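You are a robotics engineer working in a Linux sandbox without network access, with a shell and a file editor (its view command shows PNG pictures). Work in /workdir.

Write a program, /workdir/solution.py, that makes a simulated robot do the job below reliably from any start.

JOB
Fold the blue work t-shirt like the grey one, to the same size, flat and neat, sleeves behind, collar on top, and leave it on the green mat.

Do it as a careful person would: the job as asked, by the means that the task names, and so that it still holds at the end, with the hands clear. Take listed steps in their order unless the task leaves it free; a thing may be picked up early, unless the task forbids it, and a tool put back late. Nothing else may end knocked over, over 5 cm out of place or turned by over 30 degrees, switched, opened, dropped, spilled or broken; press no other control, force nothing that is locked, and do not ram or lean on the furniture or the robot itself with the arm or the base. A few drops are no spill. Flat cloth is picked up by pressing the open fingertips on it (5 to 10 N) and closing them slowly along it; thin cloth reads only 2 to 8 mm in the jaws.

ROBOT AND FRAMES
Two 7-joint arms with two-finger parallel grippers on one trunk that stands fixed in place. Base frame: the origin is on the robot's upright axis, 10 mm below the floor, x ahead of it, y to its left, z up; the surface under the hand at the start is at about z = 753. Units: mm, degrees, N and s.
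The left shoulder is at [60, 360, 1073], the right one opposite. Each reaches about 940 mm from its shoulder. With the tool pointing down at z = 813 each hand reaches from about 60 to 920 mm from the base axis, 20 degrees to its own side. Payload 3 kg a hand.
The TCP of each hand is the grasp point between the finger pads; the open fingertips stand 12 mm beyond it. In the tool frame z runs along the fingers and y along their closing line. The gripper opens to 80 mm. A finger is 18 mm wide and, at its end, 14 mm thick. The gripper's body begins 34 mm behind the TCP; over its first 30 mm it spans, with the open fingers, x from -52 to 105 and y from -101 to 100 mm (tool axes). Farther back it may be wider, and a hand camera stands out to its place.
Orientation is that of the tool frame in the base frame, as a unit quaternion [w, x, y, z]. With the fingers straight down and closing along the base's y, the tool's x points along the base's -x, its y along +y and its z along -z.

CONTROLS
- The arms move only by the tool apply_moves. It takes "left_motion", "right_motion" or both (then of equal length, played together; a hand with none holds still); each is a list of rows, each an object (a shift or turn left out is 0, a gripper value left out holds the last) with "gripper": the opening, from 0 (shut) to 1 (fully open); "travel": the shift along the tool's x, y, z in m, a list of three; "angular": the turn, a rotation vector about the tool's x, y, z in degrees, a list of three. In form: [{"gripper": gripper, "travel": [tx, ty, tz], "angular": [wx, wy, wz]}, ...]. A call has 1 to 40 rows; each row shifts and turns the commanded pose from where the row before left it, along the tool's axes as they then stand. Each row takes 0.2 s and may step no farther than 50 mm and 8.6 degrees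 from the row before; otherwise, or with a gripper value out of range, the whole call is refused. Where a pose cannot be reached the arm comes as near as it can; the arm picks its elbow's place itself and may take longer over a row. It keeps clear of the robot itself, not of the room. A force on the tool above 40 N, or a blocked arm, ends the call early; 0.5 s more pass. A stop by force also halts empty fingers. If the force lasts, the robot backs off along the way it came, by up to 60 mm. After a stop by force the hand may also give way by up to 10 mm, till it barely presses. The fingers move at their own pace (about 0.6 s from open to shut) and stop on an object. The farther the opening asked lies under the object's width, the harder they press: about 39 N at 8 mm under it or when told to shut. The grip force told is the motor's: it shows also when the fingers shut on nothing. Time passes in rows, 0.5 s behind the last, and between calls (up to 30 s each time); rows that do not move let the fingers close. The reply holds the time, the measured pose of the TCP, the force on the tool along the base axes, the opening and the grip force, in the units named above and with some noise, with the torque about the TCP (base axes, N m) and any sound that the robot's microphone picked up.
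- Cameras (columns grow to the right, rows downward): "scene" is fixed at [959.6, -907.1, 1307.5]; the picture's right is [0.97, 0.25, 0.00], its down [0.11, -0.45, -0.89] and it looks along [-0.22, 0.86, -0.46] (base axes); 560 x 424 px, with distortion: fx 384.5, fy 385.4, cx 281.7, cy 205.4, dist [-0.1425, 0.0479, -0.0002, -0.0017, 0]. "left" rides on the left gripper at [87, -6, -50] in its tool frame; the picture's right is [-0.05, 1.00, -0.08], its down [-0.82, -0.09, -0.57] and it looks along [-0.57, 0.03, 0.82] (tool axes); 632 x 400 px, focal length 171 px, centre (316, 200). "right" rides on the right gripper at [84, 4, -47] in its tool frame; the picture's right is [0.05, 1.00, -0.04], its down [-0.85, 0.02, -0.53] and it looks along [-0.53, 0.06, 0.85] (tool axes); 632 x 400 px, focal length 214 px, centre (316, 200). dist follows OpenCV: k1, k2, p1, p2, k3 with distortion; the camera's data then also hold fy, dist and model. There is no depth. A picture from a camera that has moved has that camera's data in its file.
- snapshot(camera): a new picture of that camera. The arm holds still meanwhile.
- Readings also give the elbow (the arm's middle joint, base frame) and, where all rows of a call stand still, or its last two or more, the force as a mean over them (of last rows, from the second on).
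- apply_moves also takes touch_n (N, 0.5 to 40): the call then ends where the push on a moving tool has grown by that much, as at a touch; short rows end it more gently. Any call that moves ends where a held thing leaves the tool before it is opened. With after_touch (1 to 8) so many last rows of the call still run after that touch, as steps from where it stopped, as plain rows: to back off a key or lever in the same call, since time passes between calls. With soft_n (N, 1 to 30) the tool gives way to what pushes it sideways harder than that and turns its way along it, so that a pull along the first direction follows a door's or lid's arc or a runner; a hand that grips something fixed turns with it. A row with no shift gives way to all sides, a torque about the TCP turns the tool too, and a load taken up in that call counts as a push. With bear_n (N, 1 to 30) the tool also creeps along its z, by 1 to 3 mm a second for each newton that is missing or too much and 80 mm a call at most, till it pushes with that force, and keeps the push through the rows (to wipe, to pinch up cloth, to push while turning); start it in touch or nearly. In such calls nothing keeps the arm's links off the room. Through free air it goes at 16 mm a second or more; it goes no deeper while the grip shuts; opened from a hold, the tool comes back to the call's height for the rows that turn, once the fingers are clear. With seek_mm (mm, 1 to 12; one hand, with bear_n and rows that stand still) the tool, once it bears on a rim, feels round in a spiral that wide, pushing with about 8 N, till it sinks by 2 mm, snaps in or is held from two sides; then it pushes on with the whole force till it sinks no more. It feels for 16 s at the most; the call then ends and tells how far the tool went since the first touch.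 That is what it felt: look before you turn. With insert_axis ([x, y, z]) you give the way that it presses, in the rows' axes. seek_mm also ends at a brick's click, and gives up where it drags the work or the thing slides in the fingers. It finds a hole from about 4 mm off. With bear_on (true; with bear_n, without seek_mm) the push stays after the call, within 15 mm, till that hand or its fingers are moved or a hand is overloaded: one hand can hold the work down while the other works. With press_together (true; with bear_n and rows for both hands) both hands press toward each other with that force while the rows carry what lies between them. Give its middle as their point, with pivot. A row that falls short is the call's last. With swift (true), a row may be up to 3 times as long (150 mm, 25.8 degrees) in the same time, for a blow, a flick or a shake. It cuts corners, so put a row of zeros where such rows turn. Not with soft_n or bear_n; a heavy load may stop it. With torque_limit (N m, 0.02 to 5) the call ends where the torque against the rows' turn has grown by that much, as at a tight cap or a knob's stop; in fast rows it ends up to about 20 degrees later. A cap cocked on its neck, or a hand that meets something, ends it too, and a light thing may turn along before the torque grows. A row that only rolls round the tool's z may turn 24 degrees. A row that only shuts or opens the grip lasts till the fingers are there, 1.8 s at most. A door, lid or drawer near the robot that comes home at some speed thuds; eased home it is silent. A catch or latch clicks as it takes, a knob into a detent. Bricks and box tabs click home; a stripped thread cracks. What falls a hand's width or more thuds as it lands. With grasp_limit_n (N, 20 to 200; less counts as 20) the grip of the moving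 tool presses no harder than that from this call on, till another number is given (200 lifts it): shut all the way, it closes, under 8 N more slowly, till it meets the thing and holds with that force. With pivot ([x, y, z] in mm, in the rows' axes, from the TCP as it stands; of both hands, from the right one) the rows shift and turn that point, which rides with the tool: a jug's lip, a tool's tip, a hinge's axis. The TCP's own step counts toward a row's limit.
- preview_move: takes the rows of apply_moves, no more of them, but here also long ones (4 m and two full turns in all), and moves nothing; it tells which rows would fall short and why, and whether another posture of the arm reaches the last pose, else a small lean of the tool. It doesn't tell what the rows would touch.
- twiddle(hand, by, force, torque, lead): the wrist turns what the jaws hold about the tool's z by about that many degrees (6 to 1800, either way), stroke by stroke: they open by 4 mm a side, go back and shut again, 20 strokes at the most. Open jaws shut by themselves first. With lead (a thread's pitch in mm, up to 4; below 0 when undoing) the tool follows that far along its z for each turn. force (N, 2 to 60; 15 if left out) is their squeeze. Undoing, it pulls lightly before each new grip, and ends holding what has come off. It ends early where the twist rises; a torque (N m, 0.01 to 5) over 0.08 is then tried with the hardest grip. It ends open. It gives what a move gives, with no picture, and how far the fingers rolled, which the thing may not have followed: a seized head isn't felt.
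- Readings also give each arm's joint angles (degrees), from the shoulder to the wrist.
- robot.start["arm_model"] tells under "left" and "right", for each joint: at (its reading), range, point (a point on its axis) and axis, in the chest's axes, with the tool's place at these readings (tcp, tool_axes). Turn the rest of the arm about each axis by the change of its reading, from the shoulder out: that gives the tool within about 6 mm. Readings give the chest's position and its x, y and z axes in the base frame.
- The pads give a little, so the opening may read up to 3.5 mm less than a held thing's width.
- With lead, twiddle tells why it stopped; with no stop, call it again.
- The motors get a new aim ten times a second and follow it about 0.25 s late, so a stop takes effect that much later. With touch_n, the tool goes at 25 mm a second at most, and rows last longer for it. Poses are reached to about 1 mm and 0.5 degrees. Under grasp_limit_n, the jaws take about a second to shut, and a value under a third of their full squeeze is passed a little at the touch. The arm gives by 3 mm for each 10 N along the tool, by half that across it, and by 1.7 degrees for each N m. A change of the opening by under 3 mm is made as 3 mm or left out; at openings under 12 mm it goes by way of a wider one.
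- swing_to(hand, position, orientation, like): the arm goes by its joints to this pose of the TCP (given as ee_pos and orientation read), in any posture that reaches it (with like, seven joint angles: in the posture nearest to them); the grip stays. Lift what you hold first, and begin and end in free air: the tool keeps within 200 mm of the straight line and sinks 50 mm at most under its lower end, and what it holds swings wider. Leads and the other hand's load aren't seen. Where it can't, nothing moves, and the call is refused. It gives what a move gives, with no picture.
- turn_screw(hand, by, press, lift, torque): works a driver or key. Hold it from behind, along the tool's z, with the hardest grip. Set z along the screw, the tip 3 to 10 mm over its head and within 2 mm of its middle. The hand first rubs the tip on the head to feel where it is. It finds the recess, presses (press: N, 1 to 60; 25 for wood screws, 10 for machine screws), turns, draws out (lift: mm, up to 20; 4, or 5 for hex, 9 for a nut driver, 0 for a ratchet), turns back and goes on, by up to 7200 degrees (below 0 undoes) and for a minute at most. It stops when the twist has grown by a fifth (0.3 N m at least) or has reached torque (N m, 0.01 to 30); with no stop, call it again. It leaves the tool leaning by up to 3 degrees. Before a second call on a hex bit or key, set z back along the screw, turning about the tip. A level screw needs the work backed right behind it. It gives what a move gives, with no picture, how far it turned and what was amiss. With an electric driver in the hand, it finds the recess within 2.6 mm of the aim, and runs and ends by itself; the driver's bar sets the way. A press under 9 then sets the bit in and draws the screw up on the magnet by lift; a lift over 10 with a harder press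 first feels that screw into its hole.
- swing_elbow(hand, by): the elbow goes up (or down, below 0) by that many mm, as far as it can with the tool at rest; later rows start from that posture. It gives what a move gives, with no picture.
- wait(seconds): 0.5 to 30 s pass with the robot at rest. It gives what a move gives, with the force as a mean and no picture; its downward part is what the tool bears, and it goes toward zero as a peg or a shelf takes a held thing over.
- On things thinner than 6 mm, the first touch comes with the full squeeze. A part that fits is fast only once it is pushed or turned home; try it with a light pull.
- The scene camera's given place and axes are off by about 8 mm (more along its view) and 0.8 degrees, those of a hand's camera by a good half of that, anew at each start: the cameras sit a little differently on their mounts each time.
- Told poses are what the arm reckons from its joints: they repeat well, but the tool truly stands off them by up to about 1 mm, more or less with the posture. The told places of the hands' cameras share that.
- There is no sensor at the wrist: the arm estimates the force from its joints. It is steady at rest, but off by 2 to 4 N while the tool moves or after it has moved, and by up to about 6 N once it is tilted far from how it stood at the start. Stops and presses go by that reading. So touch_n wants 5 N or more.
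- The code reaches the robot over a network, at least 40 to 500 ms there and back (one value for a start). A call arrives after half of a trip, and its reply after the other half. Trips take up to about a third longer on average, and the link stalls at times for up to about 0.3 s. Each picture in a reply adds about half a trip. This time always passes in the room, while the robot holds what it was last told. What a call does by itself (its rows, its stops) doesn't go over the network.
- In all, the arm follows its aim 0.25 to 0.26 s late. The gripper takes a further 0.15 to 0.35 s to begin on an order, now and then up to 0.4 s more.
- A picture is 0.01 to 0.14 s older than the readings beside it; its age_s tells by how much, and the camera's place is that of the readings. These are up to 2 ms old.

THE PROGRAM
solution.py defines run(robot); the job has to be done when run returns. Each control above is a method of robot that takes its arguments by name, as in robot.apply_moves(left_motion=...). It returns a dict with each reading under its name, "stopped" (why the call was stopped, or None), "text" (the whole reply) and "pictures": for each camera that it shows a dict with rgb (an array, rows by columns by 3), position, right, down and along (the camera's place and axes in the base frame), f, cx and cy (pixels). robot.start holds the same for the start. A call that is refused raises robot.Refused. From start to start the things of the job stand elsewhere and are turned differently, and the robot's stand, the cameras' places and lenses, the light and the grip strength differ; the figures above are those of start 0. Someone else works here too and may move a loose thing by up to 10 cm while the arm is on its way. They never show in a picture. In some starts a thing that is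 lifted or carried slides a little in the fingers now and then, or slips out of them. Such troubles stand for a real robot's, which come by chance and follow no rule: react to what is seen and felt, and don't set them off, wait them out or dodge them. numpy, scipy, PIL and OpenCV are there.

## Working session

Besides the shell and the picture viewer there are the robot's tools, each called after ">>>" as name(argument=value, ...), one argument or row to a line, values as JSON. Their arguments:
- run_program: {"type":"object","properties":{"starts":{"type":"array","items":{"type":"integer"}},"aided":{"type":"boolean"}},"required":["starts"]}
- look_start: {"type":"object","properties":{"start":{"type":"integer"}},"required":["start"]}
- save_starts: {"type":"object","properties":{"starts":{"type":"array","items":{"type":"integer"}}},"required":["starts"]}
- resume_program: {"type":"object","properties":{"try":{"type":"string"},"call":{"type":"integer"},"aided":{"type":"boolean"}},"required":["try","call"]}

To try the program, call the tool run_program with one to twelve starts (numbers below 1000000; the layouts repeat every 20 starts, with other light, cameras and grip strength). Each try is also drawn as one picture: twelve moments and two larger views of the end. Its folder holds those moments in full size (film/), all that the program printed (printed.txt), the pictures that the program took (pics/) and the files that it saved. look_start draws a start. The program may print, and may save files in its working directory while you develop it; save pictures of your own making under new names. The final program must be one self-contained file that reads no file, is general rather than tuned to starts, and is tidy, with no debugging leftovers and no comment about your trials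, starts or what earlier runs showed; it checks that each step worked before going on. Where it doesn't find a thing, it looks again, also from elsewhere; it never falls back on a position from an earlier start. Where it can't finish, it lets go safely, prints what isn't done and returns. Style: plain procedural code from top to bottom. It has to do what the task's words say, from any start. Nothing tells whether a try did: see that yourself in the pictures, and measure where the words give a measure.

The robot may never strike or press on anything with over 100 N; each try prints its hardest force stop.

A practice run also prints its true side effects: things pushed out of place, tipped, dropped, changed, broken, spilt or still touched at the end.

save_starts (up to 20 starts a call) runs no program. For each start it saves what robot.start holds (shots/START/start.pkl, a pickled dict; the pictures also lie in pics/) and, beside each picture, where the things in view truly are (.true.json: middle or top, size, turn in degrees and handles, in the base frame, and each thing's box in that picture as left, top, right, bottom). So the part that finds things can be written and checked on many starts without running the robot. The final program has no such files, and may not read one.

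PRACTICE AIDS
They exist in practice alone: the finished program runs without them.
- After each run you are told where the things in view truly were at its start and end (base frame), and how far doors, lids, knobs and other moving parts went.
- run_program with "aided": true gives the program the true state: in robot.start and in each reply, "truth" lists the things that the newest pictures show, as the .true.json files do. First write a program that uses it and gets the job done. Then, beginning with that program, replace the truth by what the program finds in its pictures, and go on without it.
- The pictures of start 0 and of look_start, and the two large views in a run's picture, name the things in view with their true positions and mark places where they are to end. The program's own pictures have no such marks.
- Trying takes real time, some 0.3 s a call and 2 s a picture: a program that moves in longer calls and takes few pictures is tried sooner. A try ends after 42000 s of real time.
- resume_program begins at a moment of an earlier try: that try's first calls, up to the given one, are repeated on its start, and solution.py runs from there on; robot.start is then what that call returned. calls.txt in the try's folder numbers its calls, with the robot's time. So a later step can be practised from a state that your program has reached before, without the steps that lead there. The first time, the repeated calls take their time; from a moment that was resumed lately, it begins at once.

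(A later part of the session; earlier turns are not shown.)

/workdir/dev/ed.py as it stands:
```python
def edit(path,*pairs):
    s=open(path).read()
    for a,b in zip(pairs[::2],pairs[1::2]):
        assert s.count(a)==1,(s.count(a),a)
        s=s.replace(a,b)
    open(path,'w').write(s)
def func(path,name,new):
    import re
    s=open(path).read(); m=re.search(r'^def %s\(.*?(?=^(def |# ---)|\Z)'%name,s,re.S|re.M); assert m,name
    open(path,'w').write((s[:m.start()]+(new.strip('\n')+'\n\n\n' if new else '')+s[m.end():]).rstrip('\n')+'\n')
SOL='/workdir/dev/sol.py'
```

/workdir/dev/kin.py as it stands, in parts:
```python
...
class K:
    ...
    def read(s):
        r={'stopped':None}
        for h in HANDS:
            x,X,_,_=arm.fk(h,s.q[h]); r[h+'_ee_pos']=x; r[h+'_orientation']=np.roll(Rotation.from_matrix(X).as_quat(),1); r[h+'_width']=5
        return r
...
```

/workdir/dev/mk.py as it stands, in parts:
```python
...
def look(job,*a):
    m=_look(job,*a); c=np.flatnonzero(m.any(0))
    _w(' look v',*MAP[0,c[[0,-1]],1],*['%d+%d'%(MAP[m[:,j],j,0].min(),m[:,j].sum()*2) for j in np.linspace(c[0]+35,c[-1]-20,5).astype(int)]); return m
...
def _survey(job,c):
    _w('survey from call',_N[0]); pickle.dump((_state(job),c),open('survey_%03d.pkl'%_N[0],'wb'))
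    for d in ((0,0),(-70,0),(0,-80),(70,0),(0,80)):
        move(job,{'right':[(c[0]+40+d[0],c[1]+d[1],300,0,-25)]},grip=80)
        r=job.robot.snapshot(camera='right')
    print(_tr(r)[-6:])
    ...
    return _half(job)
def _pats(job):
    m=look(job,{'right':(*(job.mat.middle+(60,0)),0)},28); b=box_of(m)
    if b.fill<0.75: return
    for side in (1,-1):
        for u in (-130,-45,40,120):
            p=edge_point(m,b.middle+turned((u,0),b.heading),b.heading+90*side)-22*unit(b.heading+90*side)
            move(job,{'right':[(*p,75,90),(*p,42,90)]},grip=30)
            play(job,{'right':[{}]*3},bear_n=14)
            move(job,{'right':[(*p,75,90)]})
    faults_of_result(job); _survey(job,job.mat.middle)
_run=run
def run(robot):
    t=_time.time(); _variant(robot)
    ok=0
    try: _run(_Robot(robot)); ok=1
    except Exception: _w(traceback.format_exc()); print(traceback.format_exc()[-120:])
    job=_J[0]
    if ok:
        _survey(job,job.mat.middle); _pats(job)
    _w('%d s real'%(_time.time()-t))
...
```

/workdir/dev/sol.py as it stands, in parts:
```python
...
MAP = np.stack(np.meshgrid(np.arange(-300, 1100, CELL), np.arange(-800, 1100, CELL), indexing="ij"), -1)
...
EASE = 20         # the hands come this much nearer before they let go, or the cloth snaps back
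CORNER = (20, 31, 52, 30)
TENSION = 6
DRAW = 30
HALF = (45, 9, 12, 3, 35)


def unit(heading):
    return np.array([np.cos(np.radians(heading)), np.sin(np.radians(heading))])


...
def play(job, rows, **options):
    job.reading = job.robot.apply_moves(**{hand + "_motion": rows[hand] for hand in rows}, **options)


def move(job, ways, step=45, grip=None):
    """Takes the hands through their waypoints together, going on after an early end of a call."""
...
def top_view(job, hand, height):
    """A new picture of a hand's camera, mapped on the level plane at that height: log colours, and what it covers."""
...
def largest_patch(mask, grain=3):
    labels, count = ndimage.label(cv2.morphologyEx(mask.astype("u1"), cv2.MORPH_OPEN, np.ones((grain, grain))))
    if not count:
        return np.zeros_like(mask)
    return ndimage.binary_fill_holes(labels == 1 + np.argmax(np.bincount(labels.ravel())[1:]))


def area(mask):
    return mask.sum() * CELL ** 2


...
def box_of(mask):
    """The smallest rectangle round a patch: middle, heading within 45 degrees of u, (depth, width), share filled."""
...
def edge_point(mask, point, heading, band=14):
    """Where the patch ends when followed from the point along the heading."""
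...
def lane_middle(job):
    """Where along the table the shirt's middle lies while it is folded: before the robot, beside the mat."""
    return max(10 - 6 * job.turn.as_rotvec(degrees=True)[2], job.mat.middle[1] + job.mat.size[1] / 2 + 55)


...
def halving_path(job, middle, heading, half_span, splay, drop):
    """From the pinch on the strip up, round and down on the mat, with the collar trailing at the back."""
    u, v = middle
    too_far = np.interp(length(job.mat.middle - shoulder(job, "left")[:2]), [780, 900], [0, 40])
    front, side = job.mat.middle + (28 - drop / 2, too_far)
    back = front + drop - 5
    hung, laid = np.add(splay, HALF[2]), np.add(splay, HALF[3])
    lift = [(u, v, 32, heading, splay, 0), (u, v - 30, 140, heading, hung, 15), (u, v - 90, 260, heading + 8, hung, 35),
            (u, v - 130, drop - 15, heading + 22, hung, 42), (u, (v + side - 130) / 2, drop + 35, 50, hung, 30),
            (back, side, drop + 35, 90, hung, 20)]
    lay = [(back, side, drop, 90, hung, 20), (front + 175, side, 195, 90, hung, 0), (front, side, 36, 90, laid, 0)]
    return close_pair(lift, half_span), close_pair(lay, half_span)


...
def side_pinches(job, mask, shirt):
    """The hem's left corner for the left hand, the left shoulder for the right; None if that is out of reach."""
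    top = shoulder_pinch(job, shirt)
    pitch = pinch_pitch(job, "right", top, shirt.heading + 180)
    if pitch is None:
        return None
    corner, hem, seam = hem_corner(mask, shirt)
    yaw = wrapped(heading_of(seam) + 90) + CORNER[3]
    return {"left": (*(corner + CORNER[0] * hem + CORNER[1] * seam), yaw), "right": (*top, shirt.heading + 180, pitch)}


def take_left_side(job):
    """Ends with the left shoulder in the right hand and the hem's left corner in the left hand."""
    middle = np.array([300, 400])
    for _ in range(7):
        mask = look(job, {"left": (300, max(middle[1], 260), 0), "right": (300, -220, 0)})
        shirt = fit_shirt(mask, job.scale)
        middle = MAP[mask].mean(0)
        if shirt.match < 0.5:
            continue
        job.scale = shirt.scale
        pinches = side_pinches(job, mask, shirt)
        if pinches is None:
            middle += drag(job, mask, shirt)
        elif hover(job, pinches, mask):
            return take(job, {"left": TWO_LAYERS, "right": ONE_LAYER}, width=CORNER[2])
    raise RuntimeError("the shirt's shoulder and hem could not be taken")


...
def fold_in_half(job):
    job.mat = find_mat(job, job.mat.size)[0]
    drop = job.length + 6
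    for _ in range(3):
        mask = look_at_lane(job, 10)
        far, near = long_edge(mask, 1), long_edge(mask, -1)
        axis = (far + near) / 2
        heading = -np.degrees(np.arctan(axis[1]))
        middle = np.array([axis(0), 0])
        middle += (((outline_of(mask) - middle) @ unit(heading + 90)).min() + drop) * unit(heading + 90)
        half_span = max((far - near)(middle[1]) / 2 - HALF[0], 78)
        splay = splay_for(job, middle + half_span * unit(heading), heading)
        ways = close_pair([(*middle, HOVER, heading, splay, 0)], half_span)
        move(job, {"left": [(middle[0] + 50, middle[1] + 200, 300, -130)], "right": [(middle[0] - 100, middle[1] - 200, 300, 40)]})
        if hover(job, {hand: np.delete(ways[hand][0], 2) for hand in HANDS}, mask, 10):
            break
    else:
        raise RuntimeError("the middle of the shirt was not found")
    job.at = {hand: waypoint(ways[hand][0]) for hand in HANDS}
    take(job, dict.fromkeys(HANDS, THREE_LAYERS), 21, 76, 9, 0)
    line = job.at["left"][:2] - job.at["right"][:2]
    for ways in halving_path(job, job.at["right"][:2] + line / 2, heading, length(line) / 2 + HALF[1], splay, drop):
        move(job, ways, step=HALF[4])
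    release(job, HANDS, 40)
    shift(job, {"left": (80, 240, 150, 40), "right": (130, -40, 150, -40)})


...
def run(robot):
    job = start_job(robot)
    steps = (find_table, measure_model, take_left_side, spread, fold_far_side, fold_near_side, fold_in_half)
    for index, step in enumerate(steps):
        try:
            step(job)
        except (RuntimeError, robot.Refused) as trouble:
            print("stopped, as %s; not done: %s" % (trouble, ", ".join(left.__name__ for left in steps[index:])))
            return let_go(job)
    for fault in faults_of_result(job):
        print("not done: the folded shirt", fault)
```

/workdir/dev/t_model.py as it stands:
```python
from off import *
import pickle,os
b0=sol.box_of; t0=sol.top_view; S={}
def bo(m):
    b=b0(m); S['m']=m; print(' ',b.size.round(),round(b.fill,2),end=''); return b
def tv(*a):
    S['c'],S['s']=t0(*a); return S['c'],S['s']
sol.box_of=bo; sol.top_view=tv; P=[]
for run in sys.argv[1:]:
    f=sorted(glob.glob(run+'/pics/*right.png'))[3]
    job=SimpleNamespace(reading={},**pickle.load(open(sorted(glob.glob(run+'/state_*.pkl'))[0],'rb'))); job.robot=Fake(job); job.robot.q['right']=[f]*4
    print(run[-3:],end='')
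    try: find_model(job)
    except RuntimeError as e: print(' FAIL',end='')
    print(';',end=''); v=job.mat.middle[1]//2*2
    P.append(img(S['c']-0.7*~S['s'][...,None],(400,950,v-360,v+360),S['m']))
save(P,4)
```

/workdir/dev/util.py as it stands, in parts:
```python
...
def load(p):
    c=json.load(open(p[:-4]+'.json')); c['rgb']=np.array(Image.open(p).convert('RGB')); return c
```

```bash
cd /workdir; sed -n 345,490p dev/sol.py; cat dev/off.py; cat dev/fin.py; cat dev/sum.sh
```

```text
    raise RuntimeError("the green mat was not found")


def find_table(job):
    """Sets the table frame: heading from the mat, height by touching it, front edge from the picture."""
    move(job, {"left": [(560, 400, 550, 0, -12)], "right": [(520, -250, 550, 0, -15)]})
    mat = find_mat(job)[0]
    spot = mat.middle + turned((50, 0), mat.heading)
    move(job, {"right": [(*spot, 50, mat.heading)]}, grip=PINCH_OPENING)
    for _ in range(2):
        play(job, {"right": [{"travel": [0, 0, 0.0012]}] * 40}, touch_n=6)
        if job.reading["stopped"] or force(job, "right")[2] > 6:
            break
    else:
        raise RuntimeError("the table was not felt under the mat")
    play(job, {"right": [{}] * 5}, bear_n=7)
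    job.origin[2] = job.reading["right_ee_pos"][2] - FINGERTIP - MAT_THICKNESS
    job.turn = Rotation.from_euler("z", mat.heading, degrees=True)
    note_places(job)
    job.mat, colours, seen = find_mat(job)
    strip = abs(MAP[0, :, 1] - job.mat.middle[1]) < job.mat.size[1] / 2 + 90
    strip &= abs(MAP[0, :, 1] - job.mat.middle[1]) > job.mat.size[1] / 2 + 15
    profile = np.median(colours[:, strip], axis=1)
    index = int((job.mat.middle[0] - MAP_CORNER[0]) / CELL)
    while index > 4 and abs(profile[index - 4] - profile[index]).max() < 0.15:
        index -= 1
    edge = MAP[index - 4, 0, 0]
    job.origin += job.turn.apply([edge, 0, 0])
    job.mat.middle[0] -= edge
    note_places(job)


def note_places(job):
    """Takes the hands' waypoints from their readings, for hands that point roughly down."""
    for hand in HANDS:
        position, rotation = measured_pose(job, hand)
        yaw, roll, pitch = (rotation * FINGERS_DOWN.inv()).as_euler("ZXY", degrees=True)
        job.at[hand] = waypoint((*position, yaw, -pitch, roll))


def find_model(job):
    """The rectangle of the folded grey shirt: a compact patch on the table, darker and less warm than it."""
    for offset in ((240, -40), (160, -140), (100, 60)):
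        move(job, {"right": [(*(job.mat.middle + offset), 430, 0, 5)]}, grip=80)
        colours, seen = top_view(job, "right", 8)
        ahead, aside = np.moveaxis(MAP - job.mat.middle, -1, 0)
        seen &= (ahead > job.mat.size[0] / 2 + 8) & (ahead < 640) & (aside > -370) & (aside < 450)
        warmth = ndimage.gaussian_filter(colours @ np.float32([1, 1, -1.2]), 0.7)
        warmth -= np.percentile(warmth[:, seen.any(0)], 75, axis=1, keepdims=True)
        deepest = np.percentile(warmth[seen], 12)
        for share in (0.5, 0.6, 0.7):
            patch = largest_patch(ndimage.binary_fill_holes(seen & (warmth < share * deepest)), 5)
            if area(patch) > 40000:
                box = box_of(patch)
                if box.fill > 0.88 and 220 < min(box.size) and max(box.size) < 430:
                    return box
    raise RuntimeError("the folded grey shirt was not found")


def blue_view(job, hand, height, sheen=0):
    colours, seen = top_view(job, hand, height)
    blue = blueness(colours)
    seen &= MAP[..., 1] > job.mat.middle[1] - job.mat.size[1] / 2 - 130
    if hand not in job.blue:
        job.blue[hand] = np.percentile(blue[seen & (abs(MAP[..., 0] - 350) < 350)], 92) - 0.4
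    return seen & (blue > job.blue[hand] - sheen), seen


def look(job, places, height=5):
    """The blue shirt as the hands see it from above these places; each spot is taken from the nearest view."""
    for lift in (0, 70):
        move(job, {hand: [(*place[:2], 490 + lift, place[2], -15)] for hand, place in places.items()})
        for hand in places:
            unwind(job, hand)
        mask, nearest = np.zeros(MAP.shape[:2], bool), np.full(MAP.shape[:2], np.inf)
        for hand, place in places.items():
            blue, seen = blue_view(job, hand, height)
            distance = np.where(seen, length(MAP - place[:2]), np.inf)
            mask = np.where(distance < nearest, blue, mask)
            nearest = np.minimum(distance, nearest)
        mask = largest_patch(mask)
        if area(mask) > 40000:
            return mask
    raise RuntimeError("the blue shirt was not found")


def hover(job, points, mask, height=5):
    """Brings the hands over their pinches and aims them by a close look; False if the shirt lies otherwise by now."""
    move(job, {hand: [(*point[:2], HOVER, *point[2:])] for hand, point in points.items()}, grip=PINCH_OPENING)
    half, search = 60, 15
    offsets = np.stack(np.mgrid[-search:search + 1, -search:search + 1], -1) * CELL
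    for hand, point in points.items():
        blue, seen = blue_view(job, hand, height, 0.15)
        i, j = np.rint((np.array(point[:2]) - MAP_CORNER) / CELL).astype(int)
        near, wide = (np.s_[i - r:i + r, j - r:j + r] for r in (half, half + search))
        blue = cv2.morphologyEx(blue[near].astype("u1"), cv2.MORPH_CLOSE, np.ones((7, 7)))
        blue = ndimage.binary_fill_holes(blue) & seen[near]
        weights = seen[near] * (1 - 2 * blue.astype("f4"))
        mismatch = cv2.matchTemplate(mask[wide].astype("f4"), weights, cv2.TM_CCORR) + blue.sum()
        best = np.unravel_index(np.argmin(mismatch + 0.6 * length(offsets) ** 2), mismatch.shape)
        if length(offsets[best]) > 26 or mismatch[best] > 0.14 * seen[near].sum():
            return False
        job.at[hand] = job.at[hand] + waypoint(0.6 * offsets[best])
    return True


def on_shirt(shirt, down, left):
    return shirt.neck + shirt.scale * turned(np.stack([-np.asarray(down, float), left], -1), shirt.heading)


def fit_shirt(mask, scale=None):
    """Lays the t-shirt's upper outline on the patch: neck, heading of the collar, scale, share of it that fits.

    With a known scale the right sleeve is left out, which may have been crumpled by then.
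    """
    corners = np.vstack([HALF_OUTLINE[3 if scale else None:0:-1] * (1, -1), HALF_OUTLINE])
    run_length = np.append(0, np.cumsum(length(np.diff(corners, axis=0))))
    down, left = (np.interp(np.arange(0, run_length[-1], 12), run_length, values) for values in corners.T)
    inside = mask.astype("u1")
    distance = CELL * (cv2.distanceTransform(inside, cv2.DIST_L2, 5) - cv2.distanceTransform(1 - inside, cv2.DIST_L2, 5))

    def shirt_of(values):
        return SimpleNamespace(neck=values[:2], heading=values[2], scale=scale or values[3])

    def gaps(values):
        cells = (on_shirt(shirt_of(values), down, left) - MAP_CORNER) / CELL
        return ndimage.map_coordinates(distance, cells.T, output=float, order=1, mode="nearest")

    def refine(values, tolerance):
        return least_squares(gaps, values, loss="cauchy", f_scale=tolerance, x_scale=[1, 1, 0.2, 0.004], max_nfev=25,
                             bounds=([-np.inf] * 3 + [0.88], [np.inf] * 3 + [1.12]))

    middle = MAP[mask].mean(0)
    guesses = sorted((np.array([*neck, wrapped(heading_of(neck - middle) + turn), 1.0])
                      for neck in outline_of(mask)[::10] for turn in range(-42, 43, 6)),
                     key=lambda values: np.minimum(abs(gaps(values)), 40).sum())
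    best = min((refine(refine(guess, 15).x, 4) for guess in guesses[:8]), key=lambda fit: fit.cost)
    shirt = shirt_of(best.x)
    shirt.match = np.mean(abs(best.fun) < 8)
    return shirt


def hem_corner(mask, shirt):
    """The hem's corner on the left, and the directions from it along the hem and along the side seam."""
    outline = outline_of(mask)
    ahead, left = turned(outline - shirt.neck, -shirt.heading).T
import sys,glob; sys.path.insert(0,'/workdir/dev')
import sol
from sol import *
from util import load
from lay import layout
from PIL import Image
class Fake:
    """serves saved pictures as snapshots"""
    def __init__(s,job): s.job=job; s.q={h:[] for h in HANDS}
    def snapshot(s,camera):
        f=s.q[camera].pop(0); c=load(f)
        st=load(f[:f.rindex('/')]+'/000_%s.png'%camera)
        A0=np.array([st['right'],st['down'],st['along']]).T; A=np.array([c['right'],c['down'],c['along']]).T
        R=Rotation.from_matrix(A@A0.T)*FINGERS_DOWN
        s.job.reading[camera+'_orientation']=np.roll(R.as_quat(),1); s.job.reading[camera+'_ee_pos']=c['position']-R.apply([85,0,-48])
        return {'pictures':{camera:c}}
def fake(i):
    L=layout(i)
    job=SimpleNamespace(reading={},origin=np.r_[L['edge']*unit(L['a']),L['z']],turn=Rotation.from_euler('z',L['a'],degrees=True),at={},holding=set(),blue={},width=282,length=362,mat=SimpleNamespace(middle=L['mat'],heading=0,size=np.array([430,440.])))
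    job.robot=Fake(job); return job
def nomove(job,ways,*a,**k):
    for h in ways: job.at[h]=waypoint(ways[h][-1])
sol.move=nomove
def img(col,box=(-150,950,-750,900),mask=None,gain=1.2):
    im=np.clip((np.exp(col)-6)*gain,0,255).astype('u1')
    if mask is not None: im[cv2.morphologyEx(mask.astype('u1'),cv2.MORPH_GRADIENT,np.ones((2,2)))>0]=(255,0,0)
    i0,j0=((np.array(box[::2])-MAP_CORNER)/CELL).astype(int); i1,j1=((np.array(box[1::2])-MAP_CORNER)/CELL).astype(int)
    return im[i0:i1,j0:j1][::-1,::-1]
def save(ims,cols):
    ims=list(ims)
    while len(ims)%cols: ims.append(np.zeros_like(ims[0]))
    Image.fromarray(np.vstack([np.hstack(ims[i:i+cols]) for i in range(0,len(ims),cols)])).save('/workdir/pics/t.png')
"""top views of the program's own last look"""
from res import *
P=[]
for run in sys.argv[1:]:
    st=pickle.load(open(sorted(glob.glob(run+'/state_*.pkl'))[-1],'rb')); cs=[c for c in cams_of(run,st) if 'right' in c['file'] and c['position'][2]>480]
    c=cs[-1]; m=st['mat'].middle; g=np.arange(240,-240,-1.5)
    X=np.stack([*np.meshgrid(m[0]+g,m[1]+g,indexing='ij'),np.full((320,320),25)],-1)-c['position']
    d=X@c['along']; im=cv2.remap(c['rgb'],(c['cx']+c['f']*(X@c['right'])/d).astype('f4'),(c['cy']+c['f']*(X@c['down'])/d).astype('f4'),cv2.INTER_CUBIC)
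    im=np.clip(im*(80/im[100:220,100:220].mean()),0,255).astype('u1'); cv2.putText(im,run.split('/')[-1],(3,12),0,0.45,(255,0,0)); P.append(im)
n=min(4,len(P))
while len(P)%n: P.append(0*P[0])
Image.fromarray(np.vstack([np.hstack(P[i:i+n]) for i in range(0,len(P),n)])).save('/workdir/pics/t.png')
#!/bin/bash
# summary of runs
for r in "$@"; do echo ${r##*_start} $(sed -n '/^fold_in_half/,$p' $r/log.txt | grep "look v" | head -1 | sed 's/look v//; s/\.0//g') sw$(grep -c SWING $r/log.txt) oor$(grep -c "out of reach" $r/log.txt) hv$(grep -c "hover False" $r/log.txt) '|' $(grep -B1 "^ -> pinch" $r/log.txt | grep -o "w[0-9.]*/[0-9]*\|^--" | tr '\n' ' ' | sed 's/w//g; s/ -- /, /g'); done
```

```bash
cd /workdir/dev; cp sol.py sol_036.py; cat > /tmp/e.py <<'EOF'
from ed import *
func(SOL,'find_model','''
def find_model(job):
    """The rectangle of the folded grey shirt: a compact patch, wholly in view, darker and less warm than the table."""
    for offset in ((130, -40), (160, -140), (100, 60)):
        move(job, {"right": [(*(job.mat.middle + offset), 430, 0, 10)]}, grip=80)
        colours, seen = top_view(job, "right", 8)
        border = ndimage.binary_dilation(~seen, iterations=2)
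        ahead, aside = np.moveaxis(MAP - job.mat.middle, -1, 0)
        seen &= (ahead > job.mat.size[0] / 2 + 8) & (ahead < 640) & (aside > -370) & (aside < 450)
        warmth = ndimage.gaussian_filter(colours @ np.float32([1, 1, -1.2]), 0.7)
        warmth -= np.percentile(warmth[:, seen.any(0)], 75, axis=1, keepdims=True)
        deepest = np.percentile(warmth[seen], 12)
        for share in (0.5, 0.6, 0.7):
            patch = largest_patch(ndimage.binary_fill_holes(seen & (warmth < share * deepest)), 9)
            if area(patch) > 40000 and not (patch & border).any():
                box = box_of(patch)
                if box.fill > 0.88 and 220 < min(box.size) and max(box.size) < 430:
                    return box
    raise RuntimeError("the folded grey shirt was not found")
''')
EOF
PYTHONPATH=. python3 /tmp/e.py; cd ..; python3 dev/t_model.py runs/03[246]*
```

```text
t20  [358. 286.] 0.94;t21  [364. 292.] 0.93;t22  [348. 282.] 0.94;t23  [349. 284.] 0.95;t24  [359. 287.] 0.94;t25  [361. 289.] 0.94;t26  [358. 287.] 0.94;t27  [359. 288.] 0.93;t28  [356. 286.] 0.94;t29  [358. 290.] 0.95;t30  [351. 286.] 0.94;t31  [364. 290.] 0.93;t32  [352. 286.] 0.95;t33  [346. 280.] 0.95;t34  [360. 288.] 0.94;t35  [358. 289.] 0.94;t36  [358. 290.] 0.95;t37  [361. 286.] 0.94;t38  [353. 285.] 0.94;t39  [354. 286.] 0.94;t41  [352. 283.] 0.94;t48  [363. 288.] 0.94;t50  [351. 284.] 0.94;t51  [361. 287.] 0.94;t60  [334. 288.] 0.93;t62  [355. 288.] 0.94;t63  [345. 282.] 0.94;t64  [366. 292.] 0.93;t65 FAIL;t66  [366. 295.] 0.94;t67  [358. 287.] 0.94;t69  [349. 283.] 0.95;t70 FAIL;t76  [349. 282.] 0.95;t78  [360. 289.] 0.94;t79  [353. 284.] 0.94;
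```

```bash
cd /workdir; python3 - <<'EOF'
import json,glob
for i in range(20):
    f=glob.glob('shots/%d/**/*scene*.true.json'%i,recursive=True)
    t=json.load(open(f[0]))
    t=t if isinstance(t,list) else t.get('things',t)
    if i==0: print(json.dumps(t)[:3000])
    print(i,[(x['name'][:12],x.get('size')) for x in t if 'shirt' in x['name']])
EOF
```

```text
[{"name": "green mat", "top": [629.0, -207.0, 753.0], "size": [440.0, 430.0], "yaw": -80.0}, {"name": "blue work t-shirt", "centre": [614.0, 451.0, 753.0], "corners": [[651.0, 827.0, 752.0], [315.0, 633.0, 760.0], [783.0, 77.0, 752.0], [866.0, 264.0, 751.0]], "top_z": 767.0, "own_corners": [[423.0, 731.0, 752.0], [751.0, 367.0, 758.0], [799.0, 99.0, 751.0], [674.0, 812.0, 751.0]], "lies_open": 0.75, "neck": [866.0, 478.0, 752.0], "box": [228, 137, 356, 216]}]
0 [('blue work t-', None)]
1 [('blue work t-', None)]
2 [('blue work t-', None)]
3 [('blue work t-', None)]
4 [('blue work t-', None), ('folded grey ', [286.0, 372.0, 20.0])]
5 [('blue work t-', None)]
6 [('blue work t-', None)]
7 [('blue work t-', None)]
8 [('blue work t-', None)]
9 [('blue work t-', None)]
10 [('blue work t-', None)]
11 [('blue work t-', None)]
12 [('blue work t-', None)]
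13 [('blue work t-', None)]
14 [('blue work t-', None), ('folded grey ', [286.0, 372.0, 20.0])]
15 [('blue work t-', None)]
16 [('blue work t-', None)]
17 [('blue work t-', None)]
18 [('blue work t-', None)]
19 [('blue work t-', None)]
```

```bash
cd /workdir; python3 dev/t_model.py runs/036_start60 runs/034_start33 runs/032_start22 runs/032_start21; python3 -c "
from PIL import Image
im=Image.open('pics/t.png'); print(im.size)"
```

```text
t60  [334. 288.] 0.93;t33  [346. 280.] 0.95;t22  [348. 282.] 0.94;t21  [364. 292.] 0.93;(1440, 275)
```

View /workdir/pics/t.png

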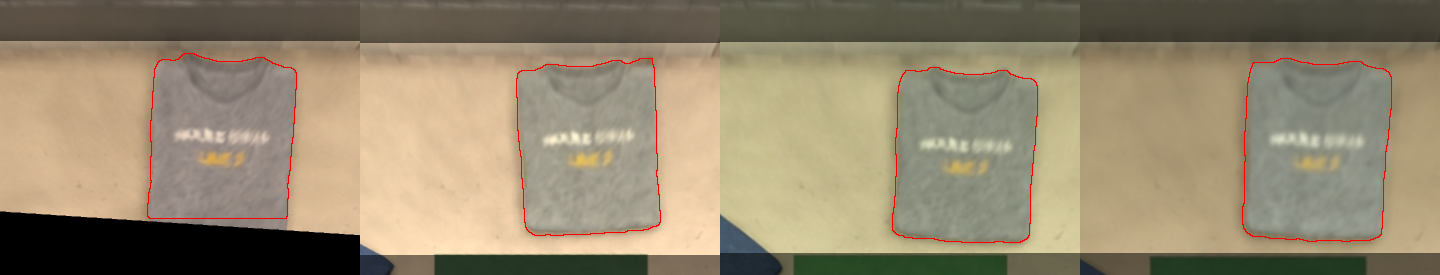

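```bash
cd /workdir/dev; cat > /tmp/e.py <<'EOF'
from ed import *
edit(SOL,'''        warmth -= np.percentile(warmth[:, seen.any(0)], 75, axis=1, keepdims=True)
''','''        for row in np.flatnonzero(seen.any(1)):
            warmth[row] -= np.percentile(warmth[row, seen[row]], 75)
''',
'''CORNER = (20, 31, 52, 30)
TENSION = 6
DRAW = 30
HALF = (45, 9, 12, 3, 35)
''','''TENSION = 6       # N along a fold line that hangs between the hands
DRAW = 30         # the near fold is drawn this far past its place, which pulls the layers flat
HUNG_SPLAY = (11, 17)  # extra pitch of the left and right hand that tucks in the edges of the hanging strip
''',
'''    hung, laid = np.add(splay, HALF[2]), np.add(splay, HALF[3])''','''    hung, laid = np.add(splay, HUNG_SPLAY), np.add(splay, 3)''',
'''+ CORNER[3]''','''+ 30''',
'''CORNER[0] * hem + CORNER[1] * seam''','''20 * hem + 31 * seam''',
'''width=CORNER[2]''','''width=52''',
'''/ 2 - HALF[0], 78)''','''/ 2 - 45, 78)''',
'''/ 2 + HALF[1], splay''','''/ 2 + 9, splay''',
'''step=HALF[4]''','''step=35''',
'''(28 - drop / 2, too_far)''','''(35 - drop / 2, too_far)''',
'''fold_near_side, fold_in_half)''','''fold_near_side, fold_in_half, pat_flat)''')
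func(SOL,'faults_of_result','''
def look_at_mat(job):
    return look(job, {"right": (*(job.mat.middle - (30, 0)), 0)}, 28)


def pat_flat(job):
    """Presses down the rolled side edges of the folded shirt."""
    move(job, {"left": [(250, lane_middle(job) + 350, 400)]})
    mask = look_at_mat(job)
    box = box_of(mask)
    for outward in (box.heading + 90, box.heading - 90):
        for ahead in (-130, -45, 40, 120):
            spot = edge_point(mask, box.middle + ahead * unit(box.heading), outward) - 22 * unit(outward)
            move(job, {"right": [(*spot, 75, 90), (*spot, 42, 90)]}, grip=30)
            play(job, {"right": [{}] * 3}, bear_n=14)
            move(job, {"right": [(*spot, 75, 90)]})


def faults_of_result(job):
    """Measures the folded shirt from above and names what is not as asked."""
    mask = look_at_mat(job)
    box = box_of(mask)
    print("folded shirt: %.0f x %.0f mm, grey one: %.0f x %.0f mm" % (*box.size[::-1], job.width, job.length))
    checks = {"is not wholly on the mat": (abs(MAP[mask] - job.mat.middle) < job.mat.size / 2 + 4).all(),
              "has not the grey one's size": (abs(box.size / (job.length, job.width) - 1) < 0.1).all(),
              "is not a neat rectangle": box.fill > 0.8}
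    return [fault for fault, passed in checks.items() if not passed]
''')
s=open('mk.py').read()
a=s.index('def _pats(job):'); b=s.index('_run=run')
s=s[:a]+s[b:]
s=s.replace("        _survey(job,job.mat.middle); _pats(job)","        _survey(job,job.mat.middle)")
open('mk.py','w').write(s)
EOF
PYTHONPATH=. python3 /tmp/e.py; cd ..; python3 dev/t_model.py runs/03[246]* ; echo; cd dev; python3 mk.py; cat kin.py | head -60; python3 kin.py 2>&1 | tail -25
```

```text
t20  [358. 286.] 0.94;t21  [364. 292.] 0.93;t22  [348. 282.] 0.94;t23  [349. 284.] 0.95;t24  [359. 287.] 0.94;t25  [361. 289.] 0.94;t26  [358. 287.] 0.94;t27  [359. 288.] 0.93;t28  [356. 286.] 0.94;t29  [358. 290.] 0.95;t30  [351. 286.] 0.94;t31  [364. 290.] 0.93;t32  [352. 286.] 0.95;t33  [346. 280.] 0.95;t34  [360. 288.] 0.94;t35  [358. 289.] 0.94;t36  [358. 290.] 0.95;t37  [361. 286.] 0.94;t38  [353. 285.] 0.94;t39  [354. 286.] 0.94;t41  [352. 283.] 0.94;t48  [363. 288.] 0.94;t50  [351. 284.] 0.94;t51  [361. 287.] 0.94;t60 FAIL;t62  [355. 288.] 0.94;t63  [345. 282.] 0.94;t64  [366. 292.] 0.93;t65 FAIL;t66  [366. 295.] 0.94;t67  [358. 287.] 0.94;t69  [349. 283.] 0.95;t70 FAIL;t76  [350. 282.] 0.95;t78  [360. 289.] 0.94;t79  [353. 284.] 0.94;
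import sys; sys.path.insert(0,'/workdir/dev')
import numpy as np, sol, arm
from sol import *
from lay import layout
class K:
    def __init__(s): s.q={h:np.array(arm.M[h]['at'],float) for h in HANDS}; s.reset()
    def reset(s): s.err=0;s.gap=999;s.j6=999;s.lim=999
    def read(s):
        r={'stopped':None}
        for h in HANDS:
            x,X,_,_=arm.fk(h,s.q[h]); r[h+'_ee_pos']=x; r[h+'_orientation']=np.roll(Rotation.from_matrix(X).as_quat(),1); r[h+'_width']=5
        return r
def kmove(job,ways,step=45,grip=None):
    k=job.robot
    for pts in fine_path(job,ways,45):
        for h in pts:
            p,R=pose_of(job,h,pts[h]); k.q[h],e=arm.ik(h,k.q[h],job.turn.apply(p)+job.origin,job.turn*R); k.err=max(k.err,e); k.j6=min(k.j6,k.q[h][5])
            lo,hi=np.array(arm.M[h]['range']).T; k.lim=min(k.lim,np.minimum(k.q[h]-lo,hi-k.q[h]).min())
        k.gap=min(k.gap,arm.gap(k.q['left'],k.q['right']))
        job.at.update(pts)
    job.reading=k.read()
sol.move=kmove
POLY=[(3,0),(-19,77),(-2,93),(39,208),(151,375),(283,293),(263,245),(338,242),(392,327),(516,249),(375,-247),(263,-245),(283,-293),(151,-375),(39,-208),(-2,-93),(-19,-77)]
def mask_of(sh):
    m=np.zeros(MAP.shape[:2],'u1'); P=(on_shirt(sh,*np.array(POLY,float).T)-MAP_CORNER)/CELL
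    cv2.fillPoly(m,[np.int32(P[:,::-1].round())],1); return m>0

W=SimpleNamespace()
def poly(P):
    m=np.zeros(MAP.shape[:2],'u1'); P=(np.array(P,float)-MAP_CORNER)/CELL
    cv2.fillPoly(m,[np.int32(P[:,::-1].round())],1); return m>0
def rect(job,u0,u1):
    L=lane_middle(job); return poly([(u0,L-345),(u1,L-345),(u1,L+315),(u0,L+315)])
def klook(job,places,height=5):
    sol.move(job,{h:[(*p[:2],490,p[2],-15)] for h,p in places.items()}); return W.mask()
def khover(job,pts,mask,height=5):
    sol.move(job,{h:[(*p[:2],HOVER,*p[2:])] for h,p in pts.items()}); return True
def ktake(job,least,*a,**k): sol.move(job,{h:[(*job.at[h][:2],16,*job.at[h][3:])] for h in least})
sol.find_mat=lambda job,s:(job.mat,); sol.look=klook; sol.hover=khover; sol.take=ktake; sol.play=lambda *a,**k:None
sol.tighten=lambda job: length(job.at["left"][:3]-job.at["right"][:3])+70
sol.fit_shirt=lambda m,s=None: W.sh
drag0=sol.drag
def kdrag(job,mask,sh):
    hand,g,turn,goal=plan_drag(job,mask,sh); r=drag0(job,mask,sh)
    W.sh=SimpleNamespace(neck=goal+turned(sh.neck-g[:2],turn),heading=sh.heading+turn,scale=1,match=1); out.append('drag %s %s'%(hand[0],np.int_(goal))); return r
sol.drag=kdrag
def rmove(job,ways,*a,**kw):
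    k=job.robot; k.reset(); kmove(job,ways)
    if k.err>3 or k.gap<14 or k.lim<1:
        f=sys._getframe(1); n=[]
        while f and len(n)<2: n.append('%s:%d'%(f.f_code.co_name,f.f_lineno)); f=f.f_back
        out.append('%s [e%d g%d l%d]'%('<'.join(n),k.err,k.gap,k.lim))
sol.move=rmove
if __name__=='__main__':
  for i in (map(int,sys.argv[1:]) if sys.argv[1:] else range(20)):
    L=layout(i); k=K()
    job=SimpleNamespace(robot=k,reading=k.read(),origin=np.r_[L['edge']*unit(L['a']),L['z']],turn=Rotation.from_euler('z',L['a'],degrees=True),at={},holding=set(),width=284,length=356,scale=None,mat=SimpleNamespace(middle=L['mat'],heading=0,size=np.array([430,440.])))
    note_places(job); out=[]
    W.sh=SimpleNamespace(neck=L['neck'],heading=L['yaw'],scale=1,match=1); W.mask=lambda: mask_of(W.sh)
    take_left_side(job); spread(job)
0 drag l [  40 -333]; drag r [  40 -393]; spread:664<<module>:60 [e0 g447 l0]
1 drag r [ 120 -260]; spread:664<<module>:60 [e7 g449 l0]
2 drag r [ 100 -335]; spread:664<<module>:60 [e1 g449 l0]
3 drag r [ 120 -535]; spread:664<<module>:60 [e0 g440 l0]
4 drag r [ 120 -265]
5 drag l [  40 -361]; khover:37<fold_in_half:735 [e0 g10 l50]
6 drag r [  80 -398]; spread:664<<module>:60 [e0 g446 l0]
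7 drag r [ 100 -327]; spread:664<<module>:60 [e1 g449 l0]
8 drag r [ 120 -258]
9 drag r [ 100 -413]; spread:664<<module>:60 [e0 g449 l0]
10 drag l [  40 -290]; drag r [  40 -330]; spread:664<<module>:60 [e0 g449 l0]
11 drag r [ 120 -263]; spread:664<<module>:60 [e6 g449 l0]
12 drag r [ 120 -239]; spread:664<<module>:60 [e3 g449 l0]
13 drag r [ 100 -412]; spread:664<<module>:60 [e0 g449 l0]; fold_in_half:743<<module>:63 [e2 g42 l0]
14 drag r [ 120 -282]
15 drag r [ 100 -350]
16 drag r [  80 -474]
17 drag l [  40 -358]
18 drag r [ 100 -362]; spread:664<<module>:60 [e5 g449 l0]
19 drag r [ 140 -222]; spread:664<<module>:60 [e12 g449 l0]; fold_in_half:743<<module>:63 [e64 g35 l0]; fold_in_half:743<<module>:63 [e531 g98 l0]; release:257<fold_in_half:744 [e376 g96 l0]; shift:199<fold_in_half:745 [e559 g133 l0]
```

>>> run_program(
  starts=[80,81,83,85,90,91,92,93,94,95,98,99],
  aided=true,
)

```text
start 80: the program ran to its end; ended at 252 s after 143 calls; force stops 0; side effects: none; picture: runs/037_start80/film.png
truly, at the start (base frame, mm): green mat top [629.0, -207.0, 753.0], turned -80.0 degrees; blue work t-shirt middle [614.0, 451.0, 753.0], its own corners (two of the hem, then the upper outer ends) [[423.0, 731.0, 752.0], [751.0, 367.0, 758.0], [799.0, 99.0, 751.0], [674.0, 812.0, 751.0]], the middle of its top edge [866.0, 478.0, 752.0], 75% lying open
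truly, at the end (base frame, mm): green mat top [629.0, -207.0, 753.0], turned -80.0 degrees; blue work t-shirt middle [602.0, -202.0, 765.0], its own corners (two of the hem, then the upper outer ends) [[707.0, -96.0, 768.0], [714.0, -308.0, 755.0], [710.0, -283.0, 768.0], [676.0, -121.0, 758.0]], the middle of its top edge [757.0, -138.0, 755.0], 31% lying open
folded shirt: 320 x 360 mm, grey one: 289 x 358 mm
not done: the folded shirt has not the grey one's size
top 39

start 81: the program ran to its end; ended at 242 s after 133 calls; force stops 0; side effects: none; picture: runs/037_start81/film.png
truly, at the start (base frame, mm): green mat top [501.0, -274.0, 750.0], turned -96.0 degrees; blue work t-shirt middle [604.0, 376.0, 751.0], its own corners (two of the hem, then the upper outer ends) [[496.0, 698.0, 749.0], [713.0, 258.0, 755.0], [686.0, -14.0, 748.0], [760.0, 707.0, 748.0]], the middle of its top edge [853.0, 333.0, 749.0], 75% lying open; folded grey t-shirt middle [918.0, -435.0, 757.0], turned -99.0 degrees
truly, at the end (base frame, mm): green mat top [501.0, -274.0, 750.0], turned -96.0 degrees; blue work t-shirt middle [491.0, -266.0, 762.0], its own corners (two of the hem, then the upper outer ends) [[621.0, -168.0, 753.0], [615.0, -390.0, 755.0], [573.0, -274.0, 758.0], [580.0, -261.0, 755.0]], the middle of its top edge [673.0, -291.0, 752.0], 30% lying open
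folded shirt: 308 x 358 mm, grey one: 292 x 362 mm
top 36

start 83: the program ran to its end; ended at 245 s after 137 calls; force stops 0; side effects: none; picture: runs/037_start83/film.png
truly, at the start (base frame, mm): green mat top [622.0, -221.0, 750.0], turned -77.0 degrees; blue work t-shirt middle [518.0, 462.0, 750.0], its own corners (two of the hem, then the upper outer ends) [[316.0, 734.0, 749.0], [658.0, 383.0, 755.0], [717.0, 117.0, 748.0], [564.0, 824.0, 748.0]], the middle of its top edge [768.0, 498.0, 748.0], 75% lying open
truly, at the end (base frame, mm): green mat top [622.0, -221.0, 750.0], turned -77.0 degrees; blue work t-shirt middle [610.0, -213.0, 763.0], its own corners (two of the hem, then the upper outer ends) [[705.0, -142.0, 762.0], [741.0, -244.0, 757.0], [683.0, -151.0, 778.0], [693.0, -197.0, 755.0]], the middle of its top edge [790.0, -184.0, 751.0], 29% lying open
folded shirt: 283 x 359 mm, grey one: 282 x 349 mm
top 38

start 85: the program ran to its end; ended at 239 s after 135 calls; force stops 0; side effects: none; picture: runs/037_start85/film.png
truly, at the start (base frame, mm): green mat top [595.0, -70.0, 741.0], turned -75.0 degrees; blue work t-shirt middle [506.0, 561.0, 742.0], its own corners (two of the hem, then the upper outer ends) [[301.0, 831.0, 740.0], [647.0, 484.0, 746.0], [708.0, 218.0, 739.0], [548.0, 924.0, 739.0]], the middle of its top edge [756.0, 600.0, 740.0], 75% lying open
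truly, at the end (base frame, mm): green mat top [595.0, -70.0, 741.0], turned -75.0 degrees; blue work t-shirt middle [584.0, -62.0, 753.0], its own corners (two of the hem, then the upper outer ends) [[688.0, 34.0, 749.0], [718.0, -98.0, 749.0], [671.0, -10.0, 758.0], [668.0, -32.0, 747.0]], the middle of its top edge [758.0, -17.0, 743.0], 30% lying open
folded shirt: 306 x 363 mm, grey one: 295 x 363 mm
top 37

start 90: the program ran to its end; ended at 260 s after 148 calls; force stops 0; side effects: none; picture: runs/037_start90/film.png
truly, at the start (base frame, mm): green mat top [618.0, -238.0, 735.0], turned -87.0 degrees; blue work t-shirt middle [674.0, 413.0, 735.0], its own corners (two of the hem, then the upper outer ends) [[489.0, 697.0, 734.0], [810.0, 326.0, 740.0], [852.0, 57.0, 733.0], [742.0, 772.0, 733.0]], the middle of its top edge [927.0, 435.0, 733.0], 75% lying open
truly, at the end (base frame, mm): green mat top [618.0, -238.0, 735.0], turned -87.0 degrees; blue work t-shirt middle [602.0, -249.0, 751.0], its own corners (two of the hem, then the upper outer ends) [[718.0, -125.0, 736.0], [708.0, -291.0, 752.0], [688.0, -234.0, 746.0], [677.0, -193.0, 744.0]], the middle of its top edge [751.0, -226.0, 742.0], 28% lying open
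folded shirt: 297 x 352 mm, grey one: 285 x 352 mm
top 50

start 91: the program ran to its end; ended at 227 s after 129 calls; force stops 0; side effects: none; picture: runs/037_start91/film.png
truly, at the start (base frame, mm): green mat top [485.0, -396.0, 737.0], turned -96.0 degrees; blue work t-shirt middle [606.0, 297.0, 738.0], its own corners (two of the hem, then the upper outer ends) [[502.0, 620.0, 736.0], [714.0, 177.0, 742.0], [684.0, -94.0, 735.0], [766.0, 626.0, 735.0]], the middle of its top edge [855.0, 251.0, 736.0], 75% lying open
truly, at the end (base frame, mm): green mat top [485.0, -396.0, 737.0], turned -96.0 degrees; blue work t-shirt middle [474.0, -364.0, 749.0], its own corners (two of the hem, then the upper outer ends) [[620.0, -326.0, 745.0], [627.0, -462.0, 743.0], [528.0, -324.0, 753.0], [586.0, -379.0, 749.0]], the middle of its top edge [642.0, -401.0, 739.0], 29% lying open
folded shirt: 310 x 342 mm, grey one: 286 x 358 mm
top 36

start 92: the program ran to its end; ended at 233 s after 133 calls; force stops 0; side effects: none; picture: runs/037_start92/film.png
truly, at the start (base frame, mm): green mat top [461.0, -388.0, 748.0], turned -91.0 degrees; blue work t-shirt middle [549.0, 292.0, 748.0], its own corners (two of the hem, then the upper outer ends) [[437.0, 612.0, 747.0], [660.0, 175.0, 753.0], [636.0, -96.0, 746.0], [700.0, 625.0, 746.0]], the middle of its top edge [799.0, 253.0, 747.0], 75% lying open
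truly, at the end (base frame, mm): green mat top [461.0, -388.0, 748.0], turned -91.0 degrees; blue work t-shirt middle [442.0, -365.0, 761.0], its own corners (two of the hem, then the upper outer ends) [[561.0, -341.0, 765.0], [577.0, -463.0, 755.0], [536.0, -353.0, 777.0], [544.0, -374.0, 768.0]], the middle of its top edge [624.0, -389.0, 751.0], 30% lying open
folded shirt: 322 x 370 mm, grey one: 292 x 366 mm
not done: the folded shirt has not the grey one's size
top 38

start 93: the program ran to its end; ended at 247 s after 137 calls; force stops 0; side effects: none; picture: runs/037_start93/film.png
truly, at the start (base frame, mm): green mat top [574.0, -372.0, 737.0], turned -90.0 degrees; blue work t-shirt middle [634.0, 320.0, 738.0], its own corners (two of the hem, then the upper outer ends) [[473.0, 618.0, 736.0], [762.0, 222.0, 742.0], [782.0, -50.0, 735.0], [731.0, 672.0, 735.0]], the middle of its top edge [888.0, 321.0, 736.0], 75% lying open
truly, at the end (base frame, mm): green mat top [574.0, -372.0, 737.0], turned -90.0 degrees; blue work t-shirt middle [551.0, -330.0, 750.0], its own corners (two of the hem, then the upper outer ends) [[681.0, -285.0, 753.0], [704.0, -402.0, 752.0], [630.0, -318.0, 770.0], [656.0, -347.0, 754.0]], the middle of its top edge [717.0, -335.0, 741.0], 27% lying open
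folded shirt: 288 x 334 mm, grey one: 284 x 354 mm
top 41

start 94: the program ran to its end; ended at 255 s after 137 calls; force stops 0; side effects: none; picture: runs/037_start94/film.png
truly, at the start (base frame, mm): green mat top [481.0, -194.0, 747.0], turned -89.0 degrees; blue work t-shirt middle [592.0, 483.0, 747.0], its own corners (two of the hem, then the upper outer ends) [[459.0, 795.0, 746.0], [711.0, 374.0, 752.0], [706.0, 101.0, 745.0], [721.0, 825.0, 745.0]], the middle of its top edge [845.0, 460.0, 745.0], 75% lying open
truly, at the end (base frame, mm): green mat top [481.0, -194.0, 747.0], turned -89.0 degrees; blue work t-shirt middle [466.0, -190.0, 760.0], its own corners (two of the hem, then the upper outer ends) [[602.0, -134.0, 754.0], [595.0, -254.0, 759.0], [549.0, -144.0, 772.0], [542.0, -221.0, 754.0]], the middle of its top edge [634.0, -177.0, 749.0], 28% lying open
folded shirt: 288 x 356 mm, grey one: 283 x 351 mm
top 40

start 95: the program ran to its end; ended at 225 s after 133 calls; force stops 0; side effects: none; picture: runs/037_start95/film.png
truly, at the start (base frame, mm): green mat top [519.0, -140.0, 736.0], turned -82.0 degrees; blue work t-shirt middle [497.0, 552.0, 736.0], its own corners (two of the hem, then the upper outer ends) [[313.0, 836.0, 735.0], [632.0, 464.0, 741.0], [674.0, 195.0, 734.0], [566.0, 911.0, 734.0]], the middle of its top edge [750.0, 572.0, 734.0], 75% lying open
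truly, at the end (base frame, mm): green mat top [519.0, -140.0, 736.0], turned -82.0 degrees; blue work t-shirt middle [516.0, -143.0, 749.0], its own corners (two of the hem, then the upper outer ends) [[646.0, -103.0, 755.0], [681.0, -179.0, 745.0], [587.0, -79.0, 749.0], [587.0, -167.0, 741.0]], the middle of its top edge [685.0, -129.0, 737.0], 28% lying open
folded shirt: 282 x 340 mm, grey one: 280 x 345 mm
top 41

start 98: the program ran to its end; ended at 238 s after 133 calls; force stops 0; side effects: none; picture: runs/037_start98/film.png
truly, at the start (base frame, mm): green mat top [552.0, -251.0, 736.0], turned -91.0 degrees; blue work t-shirt middle [645.0, 396.0, 736.0], its own corners (two of the hem, then the upper outer ends) [[501.0, 703.0, 735.0], [768.0, 291.0, 741.0], [772.0, 19.0, 735.0], [762.0, 742.0, 734.0]], the middle of its top edge [898.0, 382.0, 734.0], 75% lying open
truly, at the end (base frame, mm): green mat top [552.0, -251.0, 736.0], turned -91.0 degrees; blue work t-shirt middle [547.0, -248.0, 747.0], its own corners (two of the hem, then the upper outer ends) [[689.0, -213.0, 744.0], [682.0, -369.0, 756.0], [612.0, -233.0, 748.0], [655.0, -277.0, 744.0]], the middle of its top edge [720.0, -249.0, 737.0], 29% lying open
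folded shirt: 311 x 345 mm, grey one: 279 x 345 mm
not done: the folded shirt has not the grey one's size
top 38

start 99: the program ran to its end; ended at 268 s after 139 calls; force stops 0; side effects: none; picture: runs/037_start99/film.png
truly, at the start (base frame, mm): green mat top [429.0, -473.0, 734.0], turned -101.0 degrees; blue work t-shirt middle [623.0, 182.0, 735.0], its own corners (two of the hem, then the upper outer ends) [[554.0, 514.0, 733.0], [718.0, 52.0, 739.0], [659.0, -215.0, 732.0], [817.0, 492.0, 732.0]], the middle of its top edge [866.0, 110.0, 733.0], 75% lying open
truly, at the end (base frame, mm): green mat top [429.0, -473.0, 734.0], turned -101.0 degrees; blue work t-shirt middle [436.0, -435.0, 747.0], its own corners (two of the hem, then the upper outer ends) [[548.0, -328.0, 739.0], [507.0, -535.0, 746.0], [508.0, -491.0, 736.0], [552.0, -456.0, 735.0]], the middle of its top edge [630.0, -479.0, 736.0], 31% lying open
folded shirt: 299 x 370 mm, grey one: 296 x 369 mm
top 43
```

```bash
cd /workdir; python3 dev/fin.py runs/037*; dev/sum.sh runs/037*
```

```text
80 -418 282 168+270 158+268 146+264 138+276 122+280 sw0 oor0 hv0 | 4.6/8, 3.4/32 3.4/15, 3.4/24 3.4/15, 3.2/35 3.0/14, 7.5/22 4.6/34, 5.4/24
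81 -288 404 164+266 160+270 168+260 168+256 168+264 sw1 oor0 hv0 | 3.7/25, 4.1/30 3.4/26, 4.6/32 3.2/26, 4.4/7 3.6/10, 7.1/28 7.8/6
83 -418 254 190+246 176+260 160+262 148+262 138+258 sw0 oor0 hv0 | 3.6/30, 2.9/24 2.6/16, 3.9/23, 3.2/35 2.6/16, 3.5/32 2.3/35, 6.8/30 7.8/24
85 -302 386 162+268 160+274 164+274 162+268 160+254 sw1 oor0 hv0 | 4.3/36, 3.0/38 2.5/38, 3.6/30 2.4/38, 3.8/28 2.9/28, 5.7/38 5.7/38
90 -382 346 176+254 188+250 182+254 180+260 180+262 sw2 oor0 hv0 | 4.7/22, 3.6/28 2.6/21, 3.2/31 2.7/21, 2.6/25 3.0/19, 3.5/13, 8.3/4 6.8/22, 4.9/29
91 -304 394 174+258 178+252 176+248 174+250 174+250 sw1 oor0 hv0 | 4.8/20, 3.8/21 3.8/21, 4.2/15 3.7/22, 3.5/21 3.0/9, 7.7/15 8.3/14
92 -310 370 156+282 160+272 170+254 176+244 180+242 sw1 oor0 hv0 | 3.8/33, 4.0/26 4.8/10, 4.2/28 4.6/9, 4.4/38 2.7/38, 7.8/23 6.7/24
93 -350 352 168+260 168+256 174+246 174+238 176+232 sw2 oor0 hv0 | 7.2/3, 8.0/8, 4.2/15 3.8/22, 4.6/17 3.8/21, 4.2/24 3.4/17, 7.2/16 7.6/17
94 -286 400 166+256 168+264 172+260 172+250 174+234 sw2 oor0 hv0 | 3.6/39, 3.4/32 2.5/18, 3.2/24 2.5/18, 3.5/39 3.5/39, 6.5/21 6.1/24
95 -300 384 180+248 182+252 184+244 184+238 186+236 sw1 oor0 hv0 | 3.7/33, 4.2/33 2.4/33, 3.7/40 2.4/33, 3.7/40 3.2/40, 6.1/40 7.0/21
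98 -314 348 200+238 188+248 168+248 156+244 150+244 sw0 oor0 hv0 | 4.1/18, 3.6/24 3.6/24, 3.6/21 3.4/24, 3.6/23 2.6/17, 7.2/11 7.9/14
99 -250 402 188+244 180+244 158+252 148+264 146+254 sw1 oor8 hv0 | 5.9/26, 3.3/36 6.3/10, 4.0/29 4.6/36, 3.3/36 3.0/36, 8.6/27 7.3/31
```

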